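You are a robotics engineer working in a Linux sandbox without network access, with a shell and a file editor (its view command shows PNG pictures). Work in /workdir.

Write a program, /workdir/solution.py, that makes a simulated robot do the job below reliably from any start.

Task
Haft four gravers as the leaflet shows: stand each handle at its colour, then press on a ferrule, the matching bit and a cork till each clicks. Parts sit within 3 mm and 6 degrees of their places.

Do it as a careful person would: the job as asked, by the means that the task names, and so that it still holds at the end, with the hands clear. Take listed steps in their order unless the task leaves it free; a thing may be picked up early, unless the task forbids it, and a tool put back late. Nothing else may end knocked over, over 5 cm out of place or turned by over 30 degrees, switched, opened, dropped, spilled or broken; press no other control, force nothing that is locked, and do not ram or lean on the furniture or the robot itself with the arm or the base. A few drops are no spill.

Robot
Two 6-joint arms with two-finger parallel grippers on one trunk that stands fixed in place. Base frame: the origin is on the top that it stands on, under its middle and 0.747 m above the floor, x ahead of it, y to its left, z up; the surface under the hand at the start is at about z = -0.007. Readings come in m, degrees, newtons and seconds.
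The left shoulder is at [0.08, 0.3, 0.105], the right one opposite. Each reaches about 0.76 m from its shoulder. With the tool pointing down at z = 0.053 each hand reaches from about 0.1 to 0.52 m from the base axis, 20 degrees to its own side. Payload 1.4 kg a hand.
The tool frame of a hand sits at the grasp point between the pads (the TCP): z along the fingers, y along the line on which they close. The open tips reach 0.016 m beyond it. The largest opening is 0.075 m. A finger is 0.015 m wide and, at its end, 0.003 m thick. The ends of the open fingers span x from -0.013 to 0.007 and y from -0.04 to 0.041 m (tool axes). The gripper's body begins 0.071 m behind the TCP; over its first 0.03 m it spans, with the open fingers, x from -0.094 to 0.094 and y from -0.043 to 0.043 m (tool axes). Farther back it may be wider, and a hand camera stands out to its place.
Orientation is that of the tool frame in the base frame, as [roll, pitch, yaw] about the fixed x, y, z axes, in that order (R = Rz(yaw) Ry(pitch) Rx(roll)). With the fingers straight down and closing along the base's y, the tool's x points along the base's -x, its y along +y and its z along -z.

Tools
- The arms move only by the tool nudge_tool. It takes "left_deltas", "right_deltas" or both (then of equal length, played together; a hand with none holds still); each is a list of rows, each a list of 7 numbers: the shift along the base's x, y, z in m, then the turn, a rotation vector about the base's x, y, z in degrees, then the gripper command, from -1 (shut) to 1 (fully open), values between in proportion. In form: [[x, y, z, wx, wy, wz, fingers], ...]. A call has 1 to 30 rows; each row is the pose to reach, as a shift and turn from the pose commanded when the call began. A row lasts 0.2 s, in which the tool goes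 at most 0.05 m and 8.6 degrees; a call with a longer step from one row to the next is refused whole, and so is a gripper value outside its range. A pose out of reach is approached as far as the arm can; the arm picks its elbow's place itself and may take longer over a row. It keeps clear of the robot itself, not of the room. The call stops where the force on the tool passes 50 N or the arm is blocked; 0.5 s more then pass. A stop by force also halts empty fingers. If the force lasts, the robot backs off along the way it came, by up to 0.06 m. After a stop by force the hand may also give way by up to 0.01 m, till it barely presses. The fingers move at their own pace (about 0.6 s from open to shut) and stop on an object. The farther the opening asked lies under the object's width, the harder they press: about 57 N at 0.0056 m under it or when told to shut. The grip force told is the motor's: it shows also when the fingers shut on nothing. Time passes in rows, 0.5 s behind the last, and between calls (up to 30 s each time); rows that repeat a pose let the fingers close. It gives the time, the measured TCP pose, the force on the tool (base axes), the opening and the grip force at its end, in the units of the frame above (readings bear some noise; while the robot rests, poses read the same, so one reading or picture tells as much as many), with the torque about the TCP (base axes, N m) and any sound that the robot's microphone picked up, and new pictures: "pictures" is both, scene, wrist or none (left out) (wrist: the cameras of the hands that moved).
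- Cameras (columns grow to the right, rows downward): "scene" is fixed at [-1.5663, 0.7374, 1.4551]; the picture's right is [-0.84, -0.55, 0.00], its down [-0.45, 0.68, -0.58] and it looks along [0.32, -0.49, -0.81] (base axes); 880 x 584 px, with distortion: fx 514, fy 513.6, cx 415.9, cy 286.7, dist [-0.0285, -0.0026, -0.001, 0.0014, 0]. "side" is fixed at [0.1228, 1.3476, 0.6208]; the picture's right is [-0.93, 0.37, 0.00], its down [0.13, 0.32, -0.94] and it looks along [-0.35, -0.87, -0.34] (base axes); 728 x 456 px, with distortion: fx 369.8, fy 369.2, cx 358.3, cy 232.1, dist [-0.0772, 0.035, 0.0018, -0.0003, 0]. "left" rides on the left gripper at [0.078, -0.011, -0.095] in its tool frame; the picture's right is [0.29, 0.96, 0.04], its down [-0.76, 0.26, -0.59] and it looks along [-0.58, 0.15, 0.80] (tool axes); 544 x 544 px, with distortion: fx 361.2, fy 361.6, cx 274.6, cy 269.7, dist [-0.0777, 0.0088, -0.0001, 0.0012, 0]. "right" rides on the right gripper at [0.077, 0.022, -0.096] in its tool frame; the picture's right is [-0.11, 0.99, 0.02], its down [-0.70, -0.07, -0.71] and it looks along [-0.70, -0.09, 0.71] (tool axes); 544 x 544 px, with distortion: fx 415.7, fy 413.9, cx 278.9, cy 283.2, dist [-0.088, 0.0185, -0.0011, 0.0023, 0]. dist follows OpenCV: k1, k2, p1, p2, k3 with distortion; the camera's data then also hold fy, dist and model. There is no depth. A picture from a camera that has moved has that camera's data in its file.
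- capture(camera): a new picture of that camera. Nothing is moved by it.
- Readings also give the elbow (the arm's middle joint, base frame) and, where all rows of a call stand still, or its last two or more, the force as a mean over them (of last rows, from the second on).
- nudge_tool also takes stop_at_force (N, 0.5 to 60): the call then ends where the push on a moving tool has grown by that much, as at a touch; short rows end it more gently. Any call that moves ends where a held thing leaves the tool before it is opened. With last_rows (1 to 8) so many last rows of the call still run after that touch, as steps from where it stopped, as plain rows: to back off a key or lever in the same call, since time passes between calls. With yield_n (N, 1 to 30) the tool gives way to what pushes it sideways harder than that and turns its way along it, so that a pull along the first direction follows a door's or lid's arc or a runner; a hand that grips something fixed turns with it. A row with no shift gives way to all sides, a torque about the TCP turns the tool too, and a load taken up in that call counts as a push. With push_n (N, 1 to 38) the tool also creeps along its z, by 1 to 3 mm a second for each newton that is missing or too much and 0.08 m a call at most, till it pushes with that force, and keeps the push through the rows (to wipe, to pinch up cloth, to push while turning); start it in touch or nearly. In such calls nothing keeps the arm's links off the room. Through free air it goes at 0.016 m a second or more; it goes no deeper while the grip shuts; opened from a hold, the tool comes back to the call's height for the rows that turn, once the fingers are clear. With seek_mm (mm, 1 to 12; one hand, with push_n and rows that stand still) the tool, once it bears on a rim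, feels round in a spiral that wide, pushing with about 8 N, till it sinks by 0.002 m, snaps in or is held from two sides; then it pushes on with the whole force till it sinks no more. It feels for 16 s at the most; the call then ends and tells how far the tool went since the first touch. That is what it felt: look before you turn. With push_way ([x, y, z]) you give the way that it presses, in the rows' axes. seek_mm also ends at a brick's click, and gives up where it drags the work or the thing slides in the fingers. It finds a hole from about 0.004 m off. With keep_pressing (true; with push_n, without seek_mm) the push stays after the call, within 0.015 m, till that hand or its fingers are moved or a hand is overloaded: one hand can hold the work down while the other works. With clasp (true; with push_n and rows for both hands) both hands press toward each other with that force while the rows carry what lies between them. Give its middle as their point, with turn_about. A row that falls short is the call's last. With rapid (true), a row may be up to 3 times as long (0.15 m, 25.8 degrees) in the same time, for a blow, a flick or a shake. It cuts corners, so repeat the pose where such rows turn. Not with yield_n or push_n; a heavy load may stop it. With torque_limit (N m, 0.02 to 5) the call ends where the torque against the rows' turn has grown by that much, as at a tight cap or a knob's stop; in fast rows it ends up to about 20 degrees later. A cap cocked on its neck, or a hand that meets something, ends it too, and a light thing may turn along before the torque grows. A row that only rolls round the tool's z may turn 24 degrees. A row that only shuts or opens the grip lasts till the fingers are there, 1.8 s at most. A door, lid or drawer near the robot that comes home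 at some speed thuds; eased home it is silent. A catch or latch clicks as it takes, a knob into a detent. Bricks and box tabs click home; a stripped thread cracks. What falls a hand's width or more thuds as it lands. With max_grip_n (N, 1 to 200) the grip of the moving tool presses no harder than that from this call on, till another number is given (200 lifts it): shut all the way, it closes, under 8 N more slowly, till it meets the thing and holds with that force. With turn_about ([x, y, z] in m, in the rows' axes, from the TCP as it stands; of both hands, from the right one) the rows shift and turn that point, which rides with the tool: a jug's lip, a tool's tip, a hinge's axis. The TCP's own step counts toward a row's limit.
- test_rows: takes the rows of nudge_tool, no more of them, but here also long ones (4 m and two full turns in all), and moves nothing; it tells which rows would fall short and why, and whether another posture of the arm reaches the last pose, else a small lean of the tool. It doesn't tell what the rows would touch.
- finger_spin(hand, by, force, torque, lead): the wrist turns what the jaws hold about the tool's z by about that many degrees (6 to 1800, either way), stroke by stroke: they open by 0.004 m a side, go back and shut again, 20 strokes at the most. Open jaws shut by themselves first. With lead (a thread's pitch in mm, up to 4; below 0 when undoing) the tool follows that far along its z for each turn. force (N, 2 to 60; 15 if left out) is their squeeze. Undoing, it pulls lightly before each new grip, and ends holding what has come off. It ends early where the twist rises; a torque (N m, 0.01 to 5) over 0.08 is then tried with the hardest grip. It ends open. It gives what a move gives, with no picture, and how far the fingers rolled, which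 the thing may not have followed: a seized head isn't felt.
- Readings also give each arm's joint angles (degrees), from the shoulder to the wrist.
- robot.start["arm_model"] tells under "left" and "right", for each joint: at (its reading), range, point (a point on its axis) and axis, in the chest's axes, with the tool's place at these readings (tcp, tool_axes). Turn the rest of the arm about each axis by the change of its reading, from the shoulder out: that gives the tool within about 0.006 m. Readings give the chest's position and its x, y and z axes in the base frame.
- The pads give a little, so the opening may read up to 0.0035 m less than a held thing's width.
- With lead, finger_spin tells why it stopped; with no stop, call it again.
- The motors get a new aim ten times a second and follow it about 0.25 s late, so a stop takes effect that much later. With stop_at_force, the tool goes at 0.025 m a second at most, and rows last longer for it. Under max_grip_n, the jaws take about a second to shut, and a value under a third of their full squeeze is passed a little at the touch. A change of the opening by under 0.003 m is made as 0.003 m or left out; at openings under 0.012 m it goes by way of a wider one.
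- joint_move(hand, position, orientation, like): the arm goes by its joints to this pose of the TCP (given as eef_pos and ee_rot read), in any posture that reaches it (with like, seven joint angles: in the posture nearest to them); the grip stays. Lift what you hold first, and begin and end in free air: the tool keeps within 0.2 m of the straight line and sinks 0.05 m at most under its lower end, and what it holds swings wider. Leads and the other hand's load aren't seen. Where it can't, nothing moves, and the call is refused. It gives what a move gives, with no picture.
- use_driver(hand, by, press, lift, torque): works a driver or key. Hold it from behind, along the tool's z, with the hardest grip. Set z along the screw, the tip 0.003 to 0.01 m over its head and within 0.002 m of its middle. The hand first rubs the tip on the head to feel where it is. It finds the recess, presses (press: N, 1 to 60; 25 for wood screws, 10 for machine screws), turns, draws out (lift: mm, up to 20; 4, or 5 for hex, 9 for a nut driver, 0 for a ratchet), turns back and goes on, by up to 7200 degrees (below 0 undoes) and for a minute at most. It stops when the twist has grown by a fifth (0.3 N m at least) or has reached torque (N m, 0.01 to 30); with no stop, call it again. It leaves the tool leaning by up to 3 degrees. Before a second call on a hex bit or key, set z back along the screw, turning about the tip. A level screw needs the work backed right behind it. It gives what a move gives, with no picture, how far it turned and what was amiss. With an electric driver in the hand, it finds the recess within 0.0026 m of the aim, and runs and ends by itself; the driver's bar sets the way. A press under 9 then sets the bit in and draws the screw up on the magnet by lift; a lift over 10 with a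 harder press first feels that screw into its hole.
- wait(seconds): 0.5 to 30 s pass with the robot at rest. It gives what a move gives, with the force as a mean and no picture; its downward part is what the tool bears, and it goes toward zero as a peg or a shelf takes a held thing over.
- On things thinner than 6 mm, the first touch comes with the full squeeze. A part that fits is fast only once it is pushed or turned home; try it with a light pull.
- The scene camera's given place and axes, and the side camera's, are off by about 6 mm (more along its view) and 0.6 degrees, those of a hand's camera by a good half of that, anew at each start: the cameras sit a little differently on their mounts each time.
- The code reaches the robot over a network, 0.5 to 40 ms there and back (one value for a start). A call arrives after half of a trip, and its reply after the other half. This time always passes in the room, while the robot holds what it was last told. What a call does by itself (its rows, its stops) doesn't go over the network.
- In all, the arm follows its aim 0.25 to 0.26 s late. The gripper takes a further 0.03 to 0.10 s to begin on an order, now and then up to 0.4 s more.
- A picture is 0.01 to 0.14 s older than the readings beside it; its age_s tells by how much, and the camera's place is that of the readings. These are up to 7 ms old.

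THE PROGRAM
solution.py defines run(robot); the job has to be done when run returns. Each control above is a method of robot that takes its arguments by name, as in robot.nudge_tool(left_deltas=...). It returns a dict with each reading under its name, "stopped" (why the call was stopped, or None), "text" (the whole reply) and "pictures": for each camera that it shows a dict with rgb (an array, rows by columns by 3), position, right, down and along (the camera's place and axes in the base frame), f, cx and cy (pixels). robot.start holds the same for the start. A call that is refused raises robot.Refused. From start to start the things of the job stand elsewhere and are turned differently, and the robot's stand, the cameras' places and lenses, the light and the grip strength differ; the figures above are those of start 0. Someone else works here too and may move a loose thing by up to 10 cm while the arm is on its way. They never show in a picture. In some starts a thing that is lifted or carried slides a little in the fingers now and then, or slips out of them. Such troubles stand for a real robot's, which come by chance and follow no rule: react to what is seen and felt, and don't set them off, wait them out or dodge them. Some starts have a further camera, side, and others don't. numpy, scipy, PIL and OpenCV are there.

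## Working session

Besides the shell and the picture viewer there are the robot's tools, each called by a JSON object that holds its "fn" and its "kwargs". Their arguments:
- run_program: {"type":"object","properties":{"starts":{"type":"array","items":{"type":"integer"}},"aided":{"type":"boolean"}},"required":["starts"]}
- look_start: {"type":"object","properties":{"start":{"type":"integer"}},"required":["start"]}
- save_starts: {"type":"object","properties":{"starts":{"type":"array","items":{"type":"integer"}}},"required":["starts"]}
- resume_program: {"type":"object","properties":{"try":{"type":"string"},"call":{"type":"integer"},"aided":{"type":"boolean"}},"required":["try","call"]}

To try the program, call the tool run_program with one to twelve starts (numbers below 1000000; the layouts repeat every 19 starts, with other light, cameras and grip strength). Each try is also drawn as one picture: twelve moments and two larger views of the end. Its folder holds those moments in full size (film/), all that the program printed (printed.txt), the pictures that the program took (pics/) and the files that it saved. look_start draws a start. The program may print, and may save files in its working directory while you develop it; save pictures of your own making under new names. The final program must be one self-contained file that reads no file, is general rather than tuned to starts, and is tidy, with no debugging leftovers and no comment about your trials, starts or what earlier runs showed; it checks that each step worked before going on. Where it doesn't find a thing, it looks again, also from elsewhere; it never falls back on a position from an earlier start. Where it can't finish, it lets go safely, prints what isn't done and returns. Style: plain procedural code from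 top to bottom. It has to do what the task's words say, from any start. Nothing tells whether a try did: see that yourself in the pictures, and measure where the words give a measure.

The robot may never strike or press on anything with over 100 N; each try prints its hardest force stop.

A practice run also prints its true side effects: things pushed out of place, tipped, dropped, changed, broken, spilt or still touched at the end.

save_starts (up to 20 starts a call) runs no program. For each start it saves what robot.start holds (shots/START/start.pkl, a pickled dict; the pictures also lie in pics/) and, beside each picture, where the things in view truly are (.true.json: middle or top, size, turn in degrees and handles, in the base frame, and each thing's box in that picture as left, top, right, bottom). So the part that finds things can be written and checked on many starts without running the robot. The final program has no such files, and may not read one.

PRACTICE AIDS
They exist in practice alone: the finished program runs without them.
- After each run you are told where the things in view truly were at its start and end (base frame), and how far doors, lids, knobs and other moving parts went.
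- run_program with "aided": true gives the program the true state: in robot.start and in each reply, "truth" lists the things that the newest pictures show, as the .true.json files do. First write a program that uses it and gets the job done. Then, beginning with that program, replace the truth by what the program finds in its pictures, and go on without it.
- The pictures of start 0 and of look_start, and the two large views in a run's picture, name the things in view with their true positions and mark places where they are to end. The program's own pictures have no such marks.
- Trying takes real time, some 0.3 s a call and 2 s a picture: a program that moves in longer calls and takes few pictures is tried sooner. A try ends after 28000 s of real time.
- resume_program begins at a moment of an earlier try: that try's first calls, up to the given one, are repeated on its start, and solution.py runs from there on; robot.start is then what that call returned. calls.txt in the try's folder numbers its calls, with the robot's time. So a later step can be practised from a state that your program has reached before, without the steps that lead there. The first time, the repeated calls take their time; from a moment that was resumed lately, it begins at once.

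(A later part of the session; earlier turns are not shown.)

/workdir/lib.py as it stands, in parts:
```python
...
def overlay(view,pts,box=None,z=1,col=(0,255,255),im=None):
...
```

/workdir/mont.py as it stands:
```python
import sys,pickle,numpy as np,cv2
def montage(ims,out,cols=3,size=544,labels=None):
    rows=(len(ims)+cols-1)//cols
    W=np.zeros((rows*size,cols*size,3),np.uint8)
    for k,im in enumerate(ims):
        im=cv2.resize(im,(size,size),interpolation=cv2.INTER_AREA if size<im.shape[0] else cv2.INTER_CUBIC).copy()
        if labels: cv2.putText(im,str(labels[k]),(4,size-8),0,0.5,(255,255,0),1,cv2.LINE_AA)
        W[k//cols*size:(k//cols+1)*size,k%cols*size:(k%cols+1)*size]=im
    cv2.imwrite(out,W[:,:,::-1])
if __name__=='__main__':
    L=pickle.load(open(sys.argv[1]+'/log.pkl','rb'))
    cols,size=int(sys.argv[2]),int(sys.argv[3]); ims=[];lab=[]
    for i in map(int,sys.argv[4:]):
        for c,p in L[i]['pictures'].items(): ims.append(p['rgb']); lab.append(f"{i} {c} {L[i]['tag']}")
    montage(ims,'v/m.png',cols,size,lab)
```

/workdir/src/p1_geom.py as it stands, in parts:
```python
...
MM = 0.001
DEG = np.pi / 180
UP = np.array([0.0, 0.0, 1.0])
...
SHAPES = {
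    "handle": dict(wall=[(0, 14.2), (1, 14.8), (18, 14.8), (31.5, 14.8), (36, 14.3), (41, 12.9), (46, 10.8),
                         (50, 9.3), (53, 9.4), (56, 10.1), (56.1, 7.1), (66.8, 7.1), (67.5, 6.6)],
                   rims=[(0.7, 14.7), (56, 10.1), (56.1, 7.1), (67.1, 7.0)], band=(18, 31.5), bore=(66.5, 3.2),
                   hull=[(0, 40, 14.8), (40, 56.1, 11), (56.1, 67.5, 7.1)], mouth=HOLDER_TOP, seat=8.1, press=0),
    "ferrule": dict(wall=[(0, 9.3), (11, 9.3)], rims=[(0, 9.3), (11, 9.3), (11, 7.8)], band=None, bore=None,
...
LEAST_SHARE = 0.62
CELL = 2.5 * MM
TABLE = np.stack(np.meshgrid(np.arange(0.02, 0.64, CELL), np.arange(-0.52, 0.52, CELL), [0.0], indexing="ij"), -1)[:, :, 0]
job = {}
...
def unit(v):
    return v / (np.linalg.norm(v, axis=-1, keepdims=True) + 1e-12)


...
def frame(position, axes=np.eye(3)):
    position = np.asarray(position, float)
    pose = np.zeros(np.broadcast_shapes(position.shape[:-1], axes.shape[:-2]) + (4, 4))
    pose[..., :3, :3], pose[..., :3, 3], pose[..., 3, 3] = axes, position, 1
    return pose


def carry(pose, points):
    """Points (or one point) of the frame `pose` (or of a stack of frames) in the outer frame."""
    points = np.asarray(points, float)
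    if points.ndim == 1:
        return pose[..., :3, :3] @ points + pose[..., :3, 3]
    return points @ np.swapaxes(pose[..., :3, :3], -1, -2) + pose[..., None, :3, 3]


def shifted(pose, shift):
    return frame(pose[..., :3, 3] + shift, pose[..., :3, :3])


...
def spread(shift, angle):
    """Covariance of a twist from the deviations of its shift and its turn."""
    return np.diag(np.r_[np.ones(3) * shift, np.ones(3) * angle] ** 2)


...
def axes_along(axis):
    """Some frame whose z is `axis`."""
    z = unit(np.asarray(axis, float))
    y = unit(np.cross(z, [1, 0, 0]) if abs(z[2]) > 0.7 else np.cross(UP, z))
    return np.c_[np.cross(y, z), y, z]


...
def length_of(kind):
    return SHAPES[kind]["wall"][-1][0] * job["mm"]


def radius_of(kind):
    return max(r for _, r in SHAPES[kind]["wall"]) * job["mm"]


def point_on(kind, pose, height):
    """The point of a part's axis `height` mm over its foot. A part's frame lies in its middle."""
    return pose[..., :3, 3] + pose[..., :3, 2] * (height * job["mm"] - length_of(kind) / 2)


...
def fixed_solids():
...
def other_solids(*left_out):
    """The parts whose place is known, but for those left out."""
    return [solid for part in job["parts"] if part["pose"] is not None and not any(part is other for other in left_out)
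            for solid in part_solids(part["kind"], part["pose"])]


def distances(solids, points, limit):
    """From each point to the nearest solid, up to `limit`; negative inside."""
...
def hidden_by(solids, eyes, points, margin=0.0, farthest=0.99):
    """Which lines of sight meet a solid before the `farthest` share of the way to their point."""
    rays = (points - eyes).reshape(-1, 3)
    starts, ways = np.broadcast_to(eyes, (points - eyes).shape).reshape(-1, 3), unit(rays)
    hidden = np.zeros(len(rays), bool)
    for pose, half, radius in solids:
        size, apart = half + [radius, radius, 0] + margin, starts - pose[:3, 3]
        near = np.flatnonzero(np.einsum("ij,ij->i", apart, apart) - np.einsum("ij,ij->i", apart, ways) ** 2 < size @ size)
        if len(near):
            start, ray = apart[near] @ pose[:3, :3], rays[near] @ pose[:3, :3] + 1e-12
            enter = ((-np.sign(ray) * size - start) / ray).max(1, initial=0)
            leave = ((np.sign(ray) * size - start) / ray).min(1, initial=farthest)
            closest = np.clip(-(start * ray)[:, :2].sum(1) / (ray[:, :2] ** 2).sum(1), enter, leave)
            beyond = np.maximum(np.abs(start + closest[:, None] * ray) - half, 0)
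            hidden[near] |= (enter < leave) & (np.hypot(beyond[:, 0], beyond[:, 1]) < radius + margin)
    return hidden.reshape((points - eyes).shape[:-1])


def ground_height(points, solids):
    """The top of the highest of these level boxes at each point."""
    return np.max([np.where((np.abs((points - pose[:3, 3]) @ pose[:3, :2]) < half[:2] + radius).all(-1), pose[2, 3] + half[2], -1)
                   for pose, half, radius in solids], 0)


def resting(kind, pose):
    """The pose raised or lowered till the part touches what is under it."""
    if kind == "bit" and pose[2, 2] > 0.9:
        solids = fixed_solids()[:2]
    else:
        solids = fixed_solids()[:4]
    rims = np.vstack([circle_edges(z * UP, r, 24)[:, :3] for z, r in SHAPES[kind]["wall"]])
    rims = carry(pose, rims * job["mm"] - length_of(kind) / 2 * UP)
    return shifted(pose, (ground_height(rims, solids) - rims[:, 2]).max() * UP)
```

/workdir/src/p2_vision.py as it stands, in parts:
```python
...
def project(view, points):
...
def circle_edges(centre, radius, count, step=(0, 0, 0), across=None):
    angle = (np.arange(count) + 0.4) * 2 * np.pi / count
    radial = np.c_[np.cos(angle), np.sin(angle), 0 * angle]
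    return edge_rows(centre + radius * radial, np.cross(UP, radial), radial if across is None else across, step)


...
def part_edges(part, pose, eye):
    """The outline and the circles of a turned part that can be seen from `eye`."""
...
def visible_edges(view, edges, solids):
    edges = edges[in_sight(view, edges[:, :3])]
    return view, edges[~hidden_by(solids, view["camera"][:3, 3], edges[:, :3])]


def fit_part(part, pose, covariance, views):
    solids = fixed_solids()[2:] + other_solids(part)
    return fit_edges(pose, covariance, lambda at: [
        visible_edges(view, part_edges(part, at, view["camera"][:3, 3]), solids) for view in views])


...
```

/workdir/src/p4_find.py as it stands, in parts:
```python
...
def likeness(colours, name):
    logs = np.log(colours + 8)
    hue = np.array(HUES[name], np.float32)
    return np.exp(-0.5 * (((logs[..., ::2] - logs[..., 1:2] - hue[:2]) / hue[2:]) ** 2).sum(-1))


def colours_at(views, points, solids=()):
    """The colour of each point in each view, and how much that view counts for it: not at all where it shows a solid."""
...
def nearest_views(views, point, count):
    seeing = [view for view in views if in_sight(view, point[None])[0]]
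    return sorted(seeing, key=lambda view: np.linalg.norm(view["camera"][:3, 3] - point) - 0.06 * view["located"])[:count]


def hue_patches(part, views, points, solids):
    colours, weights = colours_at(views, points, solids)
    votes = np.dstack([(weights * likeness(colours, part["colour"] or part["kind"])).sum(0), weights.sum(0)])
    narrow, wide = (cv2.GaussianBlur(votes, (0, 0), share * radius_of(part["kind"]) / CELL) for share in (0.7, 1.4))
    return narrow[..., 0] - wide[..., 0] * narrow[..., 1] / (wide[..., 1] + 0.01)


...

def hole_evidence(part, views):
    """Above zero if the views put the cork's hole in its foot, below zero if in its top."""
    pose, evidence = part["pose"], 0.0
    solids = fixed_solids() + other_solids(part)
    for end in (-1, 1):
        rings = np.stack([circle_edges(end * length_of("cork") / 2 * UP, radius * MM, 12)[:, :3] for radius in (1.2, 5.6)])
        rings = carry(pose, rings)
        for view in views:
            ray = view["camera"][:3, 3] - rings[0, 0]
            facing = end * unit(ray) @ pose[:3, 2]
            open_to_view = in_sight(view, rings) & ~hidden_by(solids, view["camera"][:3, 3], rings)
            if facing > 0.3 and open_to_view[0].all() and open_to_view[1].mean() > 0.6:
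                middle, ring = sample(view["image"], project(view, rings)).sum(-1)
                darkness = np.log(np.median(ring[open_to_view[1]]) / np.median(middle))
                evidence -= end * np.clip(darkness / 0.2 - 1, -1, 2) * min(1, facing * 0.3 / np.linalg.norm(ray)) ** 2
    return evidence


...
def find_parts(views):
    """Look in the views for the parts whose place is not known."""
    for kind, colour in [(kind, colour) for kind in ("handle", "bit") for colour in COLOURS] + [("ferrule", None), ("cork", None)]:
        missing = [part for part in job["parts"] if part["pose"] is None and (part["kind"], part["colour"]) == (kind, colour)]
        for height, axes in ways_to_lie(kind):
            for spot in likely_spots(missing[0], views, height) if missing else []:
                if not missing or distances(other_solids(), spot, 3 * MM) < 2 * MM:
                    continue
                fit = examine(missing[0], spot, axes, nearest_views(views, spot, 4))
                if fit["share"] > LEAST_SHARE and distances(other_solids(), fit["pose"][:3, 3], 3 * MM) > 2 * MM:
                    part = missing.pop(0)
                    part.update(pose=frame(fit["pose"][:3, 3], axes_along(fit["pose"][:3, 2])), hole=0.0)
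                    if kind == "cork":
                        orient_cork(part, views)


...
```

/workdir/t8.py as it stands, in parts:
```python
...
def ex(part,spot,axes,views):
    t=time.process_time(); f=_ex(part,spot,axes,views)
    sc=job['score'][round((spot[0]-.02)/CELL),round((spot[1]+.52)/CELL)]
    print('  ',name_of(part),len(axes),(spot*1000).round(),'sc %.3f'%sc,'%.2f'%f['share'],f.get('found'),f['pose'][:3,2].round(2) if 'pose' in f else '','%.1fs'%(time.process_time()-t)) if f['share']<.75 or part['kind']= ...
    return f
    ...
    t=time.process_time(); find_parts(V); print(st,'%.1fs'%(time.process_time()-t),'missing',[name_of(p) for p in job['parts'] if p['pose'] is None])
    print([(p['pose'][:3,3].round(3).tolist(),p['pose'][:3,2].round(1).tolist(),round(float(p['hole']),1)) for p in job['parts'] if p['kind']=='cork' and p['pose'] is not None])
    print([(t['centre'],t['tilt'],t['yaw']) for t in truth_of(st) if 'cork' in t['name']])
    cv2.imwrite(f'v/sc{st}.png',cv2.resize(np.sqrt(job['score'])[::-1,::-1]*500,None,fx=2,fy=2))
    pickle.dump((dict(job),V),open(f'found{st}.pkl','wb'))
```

```bash
cd /workdir && python - <<'E'
s=open('src/p1_geom.py').read()
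s=s.replace('''            beyond = np.maximum(np.abs(start + closest[:, None] * ray) - half, 0)
            hidden[near] |= (enter < leave) & (np.hypot(beyond[:, 0], beyond[:, 1]) < radius + margin)
''','''            off_axis = np.linalg.norm((start + closest[:, None] * ray)[:, :2], axis=1)
            hidden[near] |= (enter < leave) & (off_axis < size[0] + half[1])
''')
open('src/p1_geom.py','w').write(s)
E
cat > t11.py <<'E'
from lib import *
ims=[];lab=[]
for st,pts in ((0,[(.492,-.124,.001),(.485,-.071,.001)]),(1,[(.439,-.042,.003),(.488,-.252,.003)]),(4,[(.315,-.225,.002)]),(10,[(.406,-.243,.016)]),(13,[(.39,-.243,.011)])):
    J,V=pickle.load(open(f'found{st}.pkl','rb')); job.clear(); job.update(J)
    for p in pts:
        p=np.array(p); vs=nearest_views(V,p,6)
        for k in range(6):
            if k<len(vs):
                v=vs[k]; u=project(v,p); ims.append(overlay(dict(v,image=np.clip(v['image'],0,255)),p[None],(u[0]-45,u[1]-45,90),3)); lab.append('%d %d'%(st,np.linalg.norm(v['camera'][:3,3]-p)*1000))
            else: ims.append(np.zeros((270,270,3),np.uint8)); lab.append('')
montage(ims,'v/m.png',6,230,lab)
E
python t11.py
```

```text
(no output)
```

View /workdir/v/m.png

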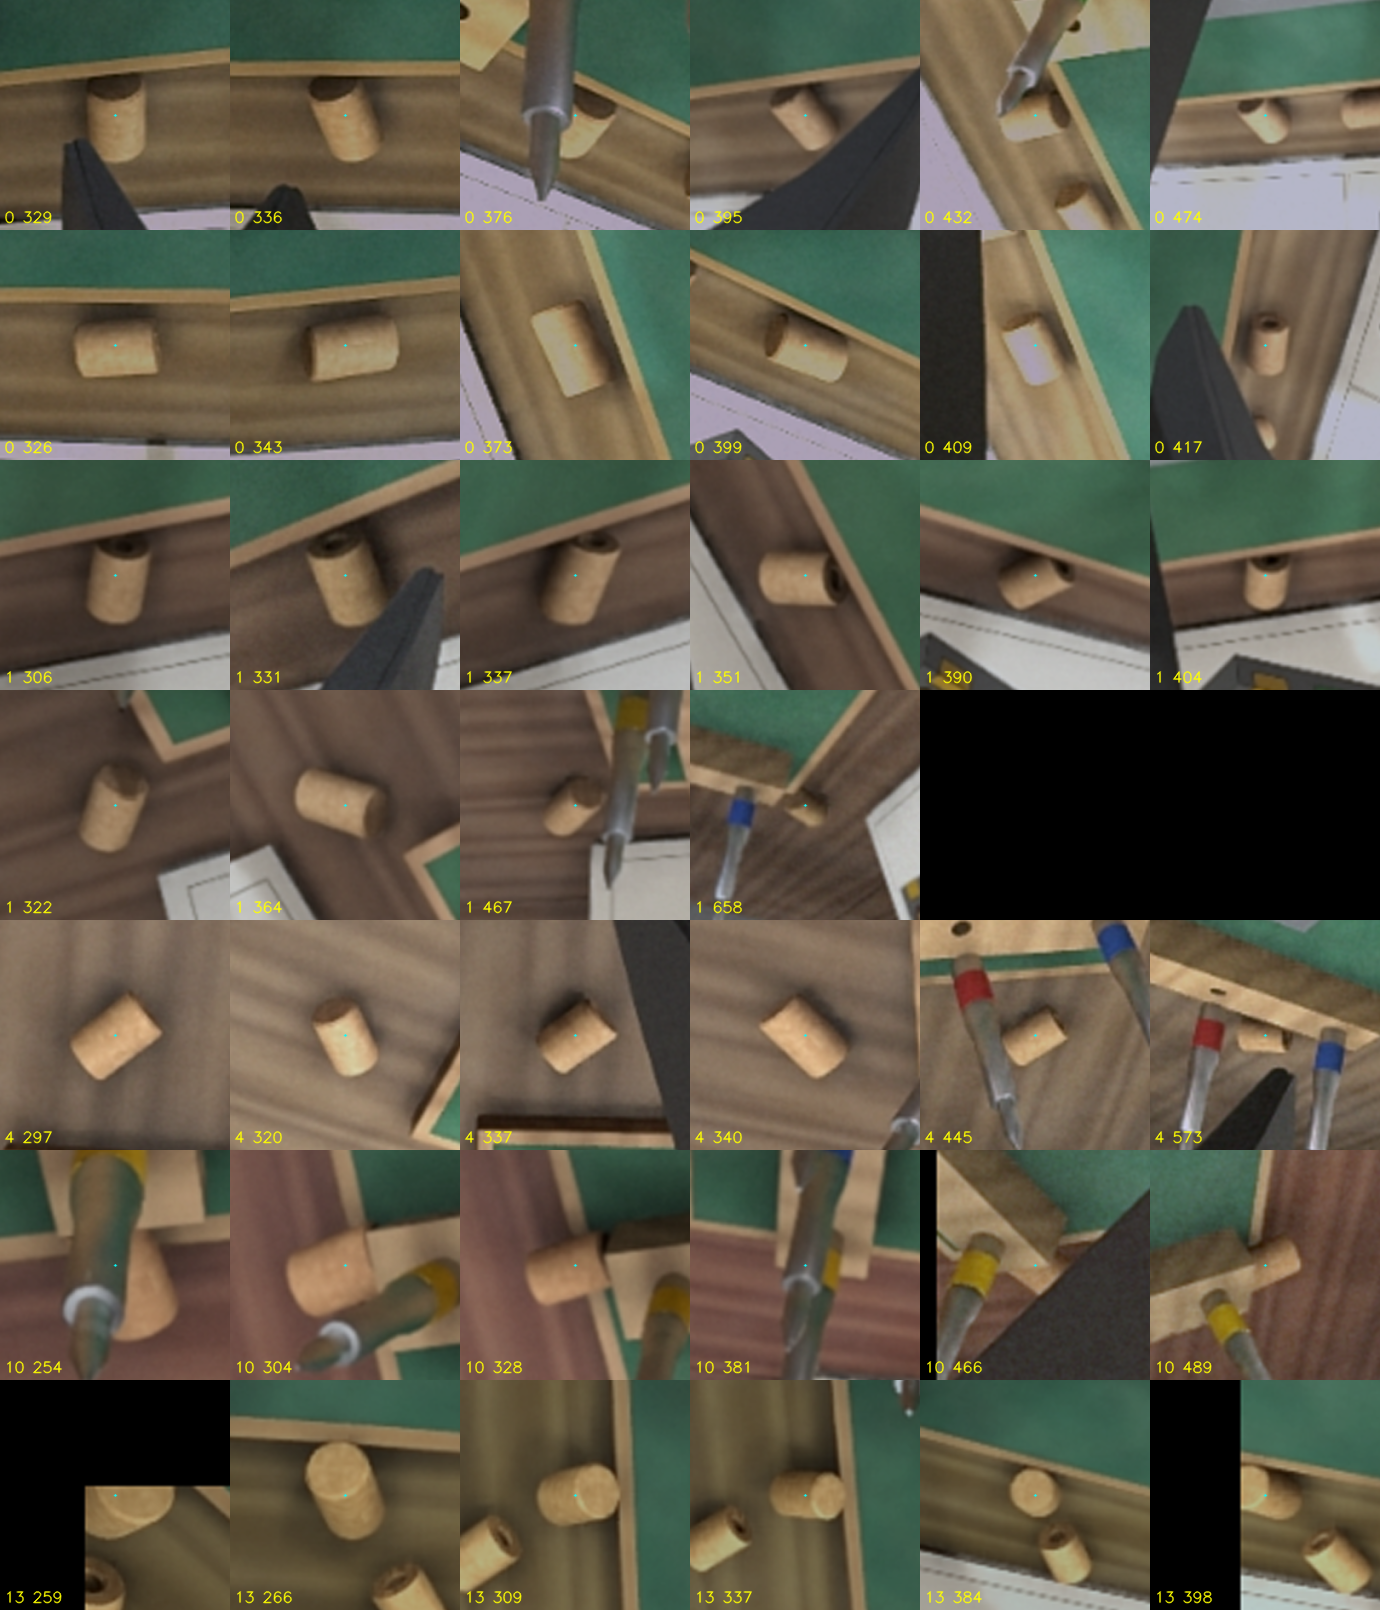

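```bash
cd /workdir && python - <<'E'
from lib import *
ims=[];lab=[]
for st in range(19):
    S=pickle.load(open(f'shots/{st}/start.pkl','rb'))
    ims.append(S['pictures']['right']['rgb']); lab.append(str(st))
for r in ('008_start19','008_start38'):
    L,J=pickle.load(open(f'runs/{r}/log.pkl','rb'))[:2]; ims.append(L[0]['pictures']['right']['rgb']); lab.append(r)
montage(ims,'v/m.png',7,250,lab)
E
```

```text
(no output)
```

View /workdir/v/m.png

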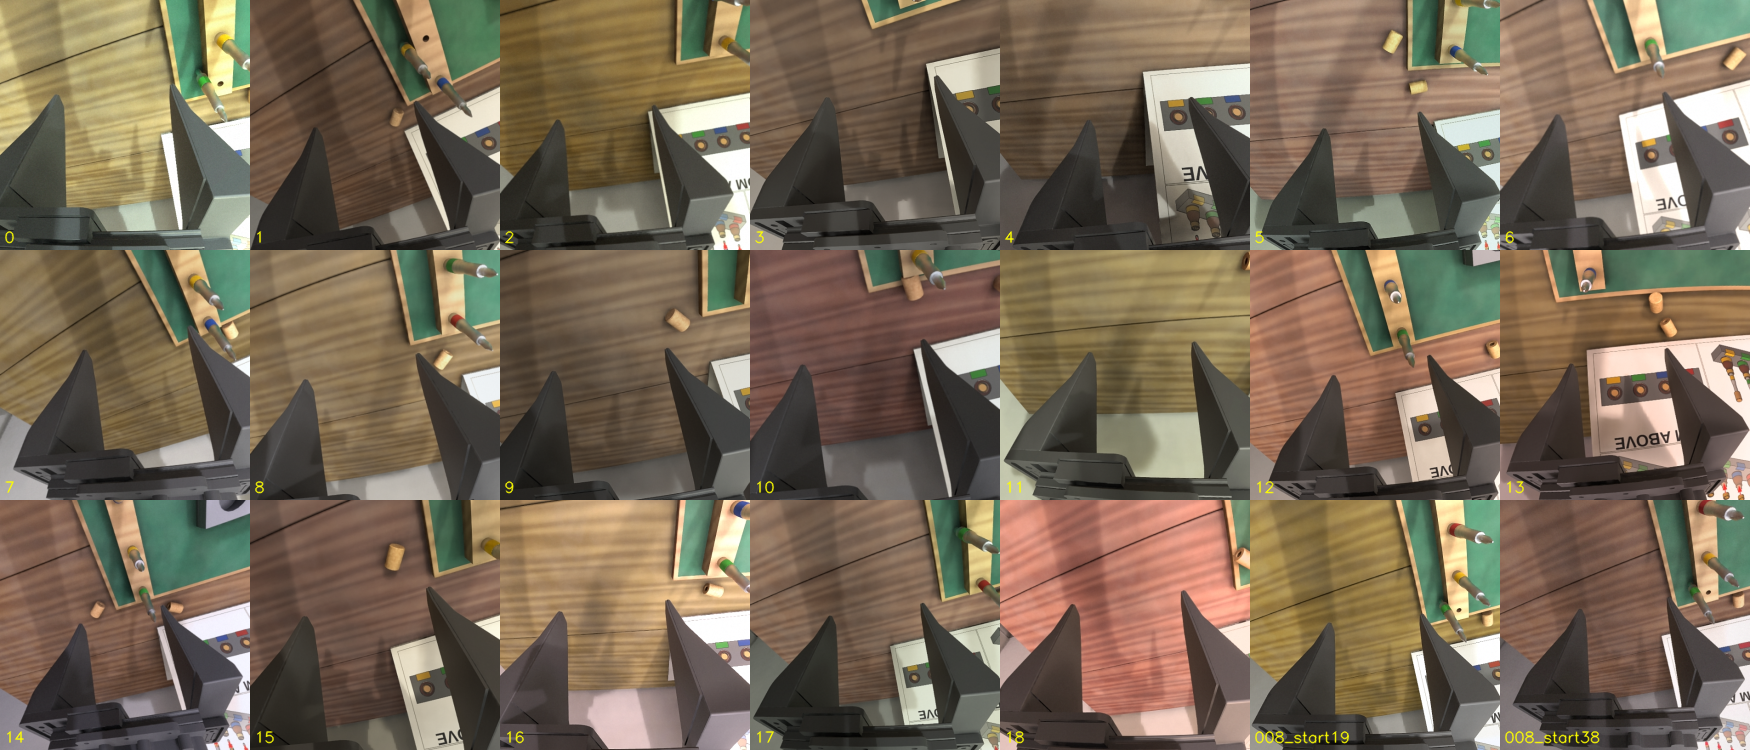

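```bash
cd /workdir && python - <<'E'
s=open('src/p4_find.py').read()
old=s[s.index("def hue_patches"):s.index("def hole_evidence")]
new='''def blurred(values, weights, size):
    both = cv2.GaussianBlur(np.dstack([values * weights, weights]).astype(np.float32), (0, 0), size / CELL)
    return both[..., 0] / (both[..., 1] + 1e-3)


def hue_patches(part, colours, weights):
    seen = weights.sum(0)
    votes = (weights * likeness(colours, part["colour"] or part["kind"])).sum(0)
    return blurred(votes, seen + 0.1, 0.7 * radius_of(part["kind"])) - blurred(votes, seen, 1.4 * radius_of(part["kind"]))


def bright_patches(colours, weights):
    """Round patches that are brighter than the ground, as the corks are."""
    brightness = np.log(colours @ np.float32([0.7, 0.3, 0]) + 20)
    votes = sum(weight * (layer - blurred(layer, weight > 0, 20 * MM)) for layer, weight in zip(brightness, weights))
    (xx, xy), (_, yy) = (np.gradient(slope) for slope in np.gradient(blurred(votes, np.ones(votes.shape), 5 * MM)))
    return -5 * (xx + yy + np.hypot(xx - yy, 2 * xy))


def likely_spots(part, views, height):
    """Where the part may be, best first, going by what shows that high over the ground."""
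    points = TABLE + (ground_height(TABLE, fixed_solids()[:2]) + height)[..., None] * UP
    shown = colours_at(views, points, fixed_solids()[2:] + other_solids())
    score = bright_patches(*shown) if part["kind"] == "cork" else hue_patches(part, *shown)
    job["score"] = score.copy()
    spots = []
    while len(spots) < (4 if part["colour"] else 10) and score.max() > 0.015:
        spots.append(points.reshape(-1, 3)[score.argmax()])
        score[np.linalg.norm((points - spots[-1])[..., :2], axis=-1) < 12 * MM] = 0
    return spots


def ways_to_lie(kind):
    """How high a part's colour is and where its axis may point, from the most to the least usual case."""
    band = SHAPES[kind]["band"]
    level = np.arange(0, 360, 18) * DEG if band else np.arange(0, 180, 22.5) * DEG
    level = np.c_[np.cos(level), np.sin(level), 0 * level]
    slopes = (-0.25, 0.25) if band else (-0.8, -0.35, 0.35, 0.8)
    return [(np.mean(band) * job["mm"] if band else length_of(kind) / 2, [UP]), (radius_of(kind), level),
            (radius_of(kind) + 5 * MM, np.vstack([level + slope * UP for slope in slopes]))]


def examine(part, spot, axes, views):
    """The best fit of the part with its colour at this spot and along one of these axes."""
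    kind, band = part["kind"], SHAPES[part["kind"]]["band"]
    best = dict(share=0)
    for axis in axes:
        fit = dict(pose=frame(spot, axes_along(axis)))
        if band:
            fit["pose"] = shifted(fit["pose"], spot - point_on(kind, fit["pose"], np.mean(band)))
        covariance = spread(np.array([0.45, 0.45, 0]) * radius_of(kind) + 2 * MM * UP, (1.5 if axis[2] > 0.9 else 7) * DEG)
        for narrowing in (1, 2, 8):
            fit = fit_part(part, fit["pose"], covariance / narrowing, views)
            if fit["share"] < max(0.25, 0.7 * best["share"]):
                break
        if fit["found"] > 60 and fit["share"] > best["share"]:
            best = fit
    return best


'''
s=s.replace(old,new)
open('src/p4_find.py','w').write(s)
s=open('t8.py').read()
s=s.replace("if f['share']<.75 or part['kind']=='cork' else 0","if .45<f['share']<.75 or (part['kind']=='cork' and f['share']>.45) else 0").replace("np.sqrt(job['score'])[::-1,::-1]*500","np.clip(job['score'][::-1,::-1]*500,0,255).astype(np.uint8)")
s=s.replace("    print([(t['centre']","    #print([(t['centre']").replace("    print([(p['pose']","    #print([(p['pose']")
open('t8.py','w').write(s)
E
cat > r8.sh <<'E'
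export OMP_NUM_THREADS=1 OPENBLAS_NUM_THREADS=1; (python t8.py 0 1 4 > o1.txt 2>&1 &  python t8.py 10 13 > o2.txt 2>&1; wait); cat o1.txt o2.txt
E
bash r8.sh; python - <<'E'
import cv2,numpy as np
im=[cv2.imread(f'/workdir/v/sc{s}.png') for s in (0,1,10,13)]
cv2.imwrite('/workdir/v/m.png',np.vstack([np.hstack(im[:2]),np.hstack(im[2:])]))
E
```

```text
   green bit 1 [ 437. -205.   36.] sc 0.259 0.74 510 [0.01 0.   1.  ] 0.1s
   cork 1 [165. 215.   4.] sc 0.174 0.50 68 [ 0.01 -0.02  1.  ] 0.0s
   cork 1 [425.  32.  16.] sc 0.137 0.94 290 [-0.03  0.01  1.  ] 0.1s
   cork 8 [360. 150.  13.] sc 0.304 0.86 241 [-0.2   0.98 -0.01] 0.7s
   cork 8 [ 492. -125.    1.] sc 0.236 0.60 208 [0.97 0.25 0.03] 0.6s
   cork 8 [490. -70.   1.] sc 0.184 0.62 220 [-0.24  0.97 -0.  ] 0.8s
   cork 8 [165. 215.   1.] sc 0.162 0.54 74 [0.89 0.45 0.06] 0.4s
   cork 32 [ 487. -125.    6.] sc 0.246 0.66 216 [0.78 0.12 0.62] 2.1s
   cork 32 [165. 215.   6.] sc 0.185 0.48 81 [-0.49  0.57  0.65] 1.7s
   cork 32 [485. -75.   6.] sc 0.179 0.62 194 [-0.69  0.41  0.6 ] 2.5s
   cork 32 [482. -63.   6.] sc 0.117 0.57 225 [-0.08  0.98 -0.15] 2.1s
0 45.6s missing ['blue handle', 'cork']
   yellow bit 1 [ 380. -233.   38.] sc 0.172 0.74 581 [0. 0. 1.] 0.2s
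   cork 8 [440. -40.   3.] sc 0.325 0.72 219 [-1.    0.05  0.  ] 0.5s
   cork 8 [397. 127.   3.] sc 0.268 0.75 249 [-0.25  0.97 -0.01] 0.7s
   cork 8 [290. 107.  14.] sc 0.258 0.77 258 [1.   0.06 0.06] 0.4s
   cork 8 [147. 167.  14.] sc 0.174 0.48 97 [0.96 0.25 0.09] 0.2s
   cork 8 [ 487. -250.    3.] sc 0.170 0.65 205 [-0.88  0.47  0.  ] 0.7s
1 13.6s missing ['red bit']
   cork 1 [397. 112.  17.] sc 0.299 0.91 254 [-0.03  0.01  1.  ] 0.1s
   cork 1 [387.  65.  17.] sc 0.251 0.85 264 [-0.02  0.01  1.  ] 0.1s
   cork 8 [ 312. -225.    2.] sc 0.206 0.63 248 [0.89 0.46 0.02] 0.5s
   cork 8 [ 402. -123.    2.] sc 0.199 0.77 242 [-0.98  0.17  0.02] 0.5s
4 14.3s missing ['green bit']
   cork 1 [ 405. -240.   19.] sc 0.186 0.46 85 [ 0. -0.  1.] 0.1s
   cork 1 [ 420. -238.    7.] sc 0.126 0.51 94 [ 0.   -0.01  1.  ] 0.1s
   cork 1 [ 432. -143.    7.] sc 0.115 0.82 256 [0. 0. 1.] 0.1s
   cork 8 [ 292. -263.   15.] sc 0.362 0.72 177 [0.56 0.83 0.  ] 0.5s
   cork 8 [315.  92.  15.] sc 0.235 0.86 233 [-1.   0.1  0. ] 0.4s
   cork 8 [ 405. -240.   15.] sc 0.158 0.75 106 [0.99 0.11 0.01] 0.4s
10 11.0s missing []
   cork 8 [372.  32.  17.] sc 0.375 0.77 271 [ 0.23  0.97 -0.03] 0.7s
   cork 8 [327.  25.  17.] sc 0.337 0.75 255 [0.43 0.9  0.03] 0.6s
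   cork 8 [ 427. -228.    6.] sc 0.291 0.74 251 [ 0.92  0.4  -0.01] 0.5s
   cork 8 [ 397. -240.    6.] sc 0.197 0.49 122 [-0.95  0.31 -0.09] 0.7s
   cork 8 [ 375. -243.   17.] sc 0.140 0.51 189 [ 0.15  0.99 -0.02] 0.8s
   cork 32 [ 395. -240.   11.] sc 0.164 0.78 257 [ 0.79  0.13 -0.6 ] 1.4s
13 19.4s missing ['green bit']
```

View /workdir/v/m.png

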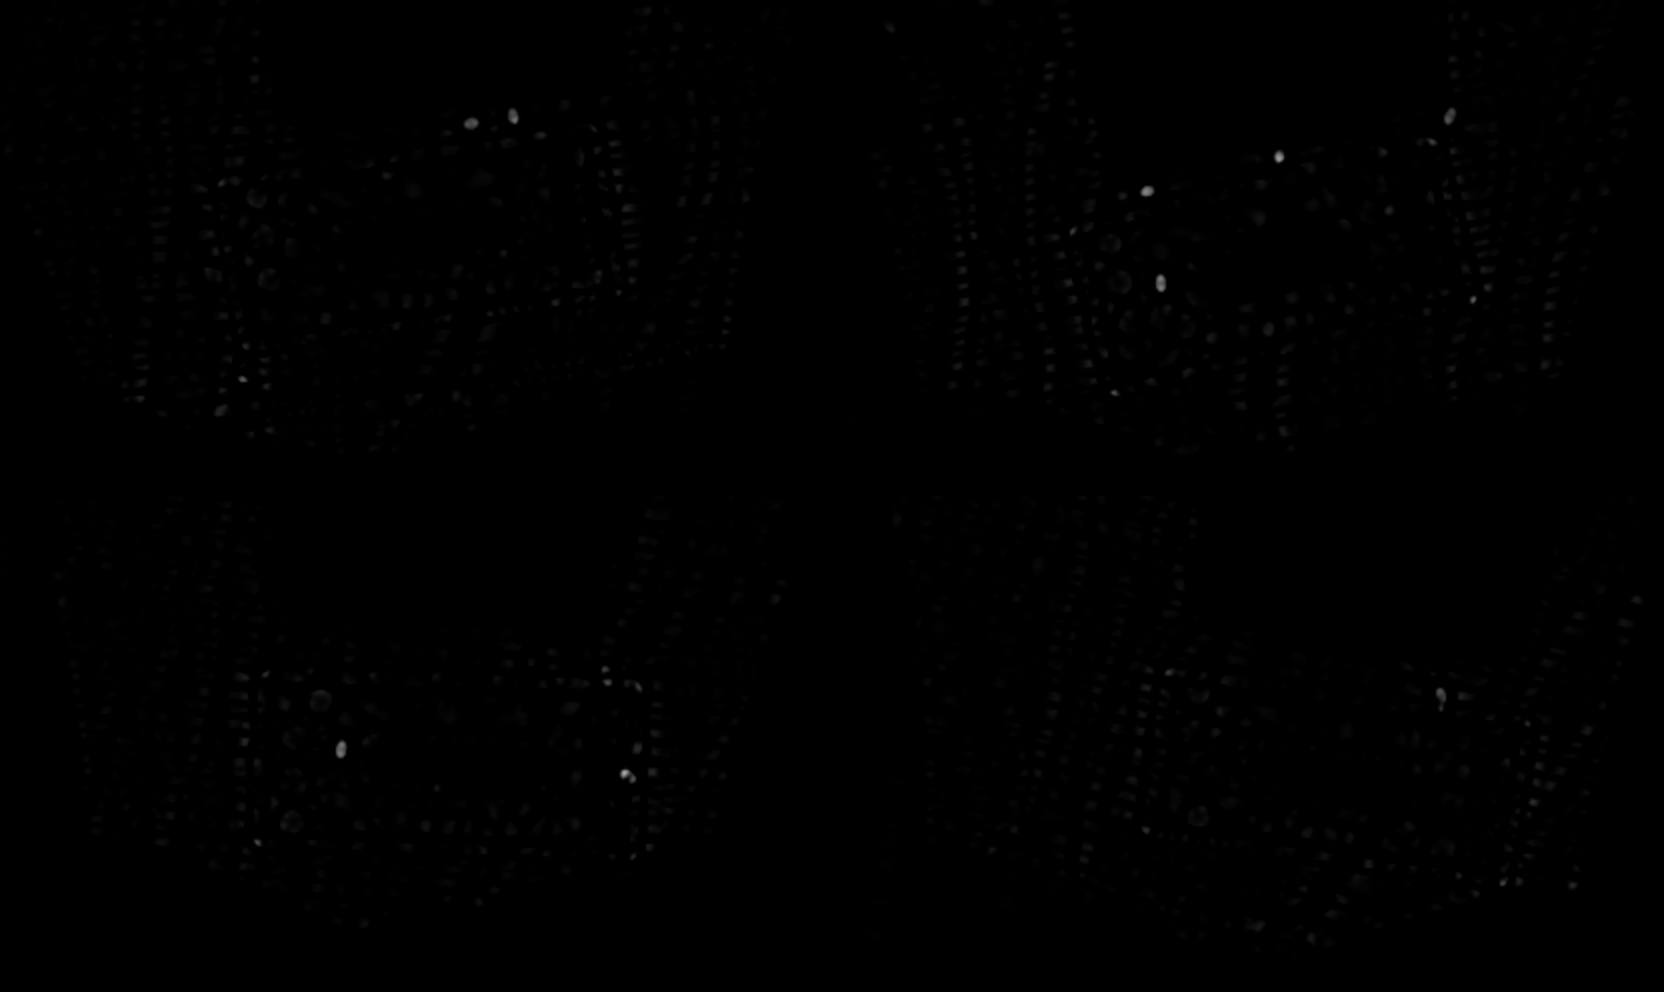

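```bash
cd /workdir && python - <<'E'
s=open('src/p1_geom.py').read()
old=s[s.index("def resting"):]
new='''def wall_points(kind):
    heights, radii = np.array(SHAPES[kind]["wall"], float).T
    rings = [circle_edges(z * UP, np.interp(z, heights, radii), 12)[:, :3] for z in np.linspace(0, heights[-1], 9)]
    return np.vstack(rings) * job["mm"] - length_of(kind) / 2 * UP


def can_rest(part, pose):
    """Whether the part would be borne on both sides of its middle, and sink into nothing."""
    points = carry(pose, wall_points(part["kind"]))
    gaps = distances(fixed_solids() + other_solids(part), points, 5 * MM)
    along = (points[gaps < 3 * MM] - pose[:3, 3]) @ unit(pose[:3, 2] * [1, 1, 0])
    in_a_hole = SHAPES[part["kind"]]["band"] and pose[2, 2] > 0.9
    return in_a_hole or (gaps.min() > -3 * MM and along.min(initial=1) < 2 * MM and along.max(initial=-1) > -2 * MM)
'''
s=s.replace(old,new)
open('src/p1_geom.py','w').write(s)
s=open('src/p2_vision.py').read()
s=s.replace("    solids = fixed_solids()[2:] + other_solids(part)\n","    solids = fixed_solids()[1:] + other_solids(part)\n")
open('src/p2_vision.py','w').write(s)
s=open('src/p4_find.py').read()
s=s.replace("colours_at(views, points, fixed_solids()[2:] + other_solids())","colours_at(views, points, fixed_solids()[3 if part[\"colour\"] else 2:] + other_solids())")
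s=s.replace('''if fit["found"] > 60 and fit["share"] > best["share"]:''','''if fit["found"] > 60 and fit["share"] > best["share"] and can_rest(part, fit["pose"]):''')
s=s.replace("nearest_views(views, spot, 4)","nearest_views(views, spot, 5)")
s=s.replace('''if fit["share"] > LEAST_SHARE and distances(other_solids(), fit["pose"][:3, 3], 3 * MM) > 2 * MM:''','''if fit["share"] > LEAST_SHARE and distances(other_solids(), fit["pose"][:3, 3], MM) > 0:''')
open('src/p4_find.py','w').write(s)
E
bash r8.sh
cat > t11.py <<'E'
from lib import *
ims=[];lab=[]
for st in (0,1,4):
    J,V=pickle.load(open(f'found{st}.pkl','rb')); job.clear(); job.update(J)
    for part in [p for p in job['parts'] if p['kind']=='cork' and p['pose'] is not None][-2:]:
        p=part['pose'][:3,3]; vs=nearest_views(V,p,4)
        for k in range(4):
            if k<len(vs):
                v=vs[k]; u=project(v,p); e=visible_edges(v,part_edges(part,part['pose'],v['camera'][:3,3]),fixed_solids()[1:])[1]
                ims.append(overlay(dict(v,image=np.clip(v['image'],0,255)),e[:,:3],(u[0]-25,u[1]-25,50),7)); lab.append('%d %d'%(st,np.linalg.norm(v['camera'][:3,3]-p)*1000))
            else: ims.append(np.zeros((270,270,3),np.uint8)); lab.append('')
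montage(ims,'v/m.png',6,300,lab)
E
python t11.py
```

```text
   cork 1 [165. 215.   4.] sc 0.174 0.50 68 [ 0.01 -0.02  1.  ] 0.1s
   cork 1 [425.  32.  16.] sc 0.137 0.94 365 [-0.03  0.    1.  ] 0.1s
   cork 8 [360. 150.  13.] sc 0.304 0.89 309 [-0.2   0.98 -0.  ] 0.7s
   cork 8 [ 492. -125.    1.] sc 0.235 0.68 245 [0.97 0.25 0.03] 0.5s
   cork 8 [490. -70.   1.] sc 0.184 0.61 279 [-0.24  0.97  0.01] 1.0s
   cork 8 [165. 215.   1.] sc 0.162 0.54 74 [0.89 0.45 0.06] 0.4s
   cork 32 [165. 215.   6.] sc 0.185 0.48 81 [-0.49  0.57  0.65] 1.7s
   cork 32 [485. -75.   6.] sc 0.178 0.65 252 [-0.67  0.46  0.58] 3.2s
0 34.7s missing ['blue handle']
   cork 8 [440. -40.   3.] sc 0.325 0.78 250 [-1.    0.05  0.  ] 0.6s
   cork 8 [397. 127.   3.] sc 0.268 0.68 278 [-0.25  0.97 -0.01] 1.0s
   cork 8 [277. 107.  14.] sc 0.259 0.77 315 [1.   0.06 0.06] 0.5s
   cork 8 [147. 167.  14.] sc 0.174 0.48 97 [0.96 0.25 0.09] 0.2s
   cork 8 [ 487. -250.    3.] sc 0.170 0.67 205 [-0.88  0.47  0.01] 0.7s
1 13.7s missing []
   cork 1 [397. 112.  17.] sc 0.299 0.86 290 [-0.03  0.02  1.  ] 0.1s
   cork 1 [387.  65.  17.] sc 0.251 0.85 333 [-0.02  0.    1.  ] 0.1s
   cork 8 [ 312. -225.    2.] sc 0.206 0.64 302 [0.88 0.48 0.  ] 0.7s
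   cork 8 [ 402. -123.    2.] sc 0.199 0.63 246 [-0.98  0.17  0.01] 0.7s
4 15.0s missing []
   cork 1 [ 420. -238.    7.] sc 0.126 0.49 107 [-0.   -0.01  1.  ] 0.1s
   cork 1 [ 432. -143.    7.] sc 0.115 0.78 305 [ 0. -0.  1.] 0.1s
   cork 8 [ 292. -263.   15.] sc 0.362 0.72 177 [0.56 0.83 0.  ] 0.6s
   cork 8 [315.  92.  15.] sc 0.235 0.84 292 [-1.    0.09 -0.  ] 0.6s
   cork 8 [ 405. -240.   15.] sc 0.158 0.76 122 [ 0.99  0.12 -0.08] 0.5s
10 11.6s missing []
   cork 1 [327.  22.  20.] sc 0.334 0.49 175 [-0.01  0.02  1.  ] 0.1s
   cork 1 [ 395. -240.    9.] sc 0.190 0.46 117 [0.01 0.   1.  ] 0.1s
   cork 8 [372.  32.  17.] sc 0.377 0.77 348 [0.2  0.98 0.05] 0.8s
   cork 8 [327.  25.  17.] sc 0.337 0.77 337 [0.43 0.9  0.02] 0.9s
   cork 8 [ 427. -228.    6.] sc 0.291 0.77 335 [ 0.92  0.4  -0.01] 0.6s
   cork 8 [ 397. -240.    6.] sc 0.197 0.53 141 [-0.96  0.29  0.02] 0.8s
   cork 8 [ 375. -243.   17.] sc 0.140 0.48 206 [0.11 0.99 0.1 ] 0.9s
   cork 32 [ 395. -240.   11.] sc 0.166 0.76 328 [ 0.79  0.12 -0.6 ] 1.8s
13 19.0s missing []
```

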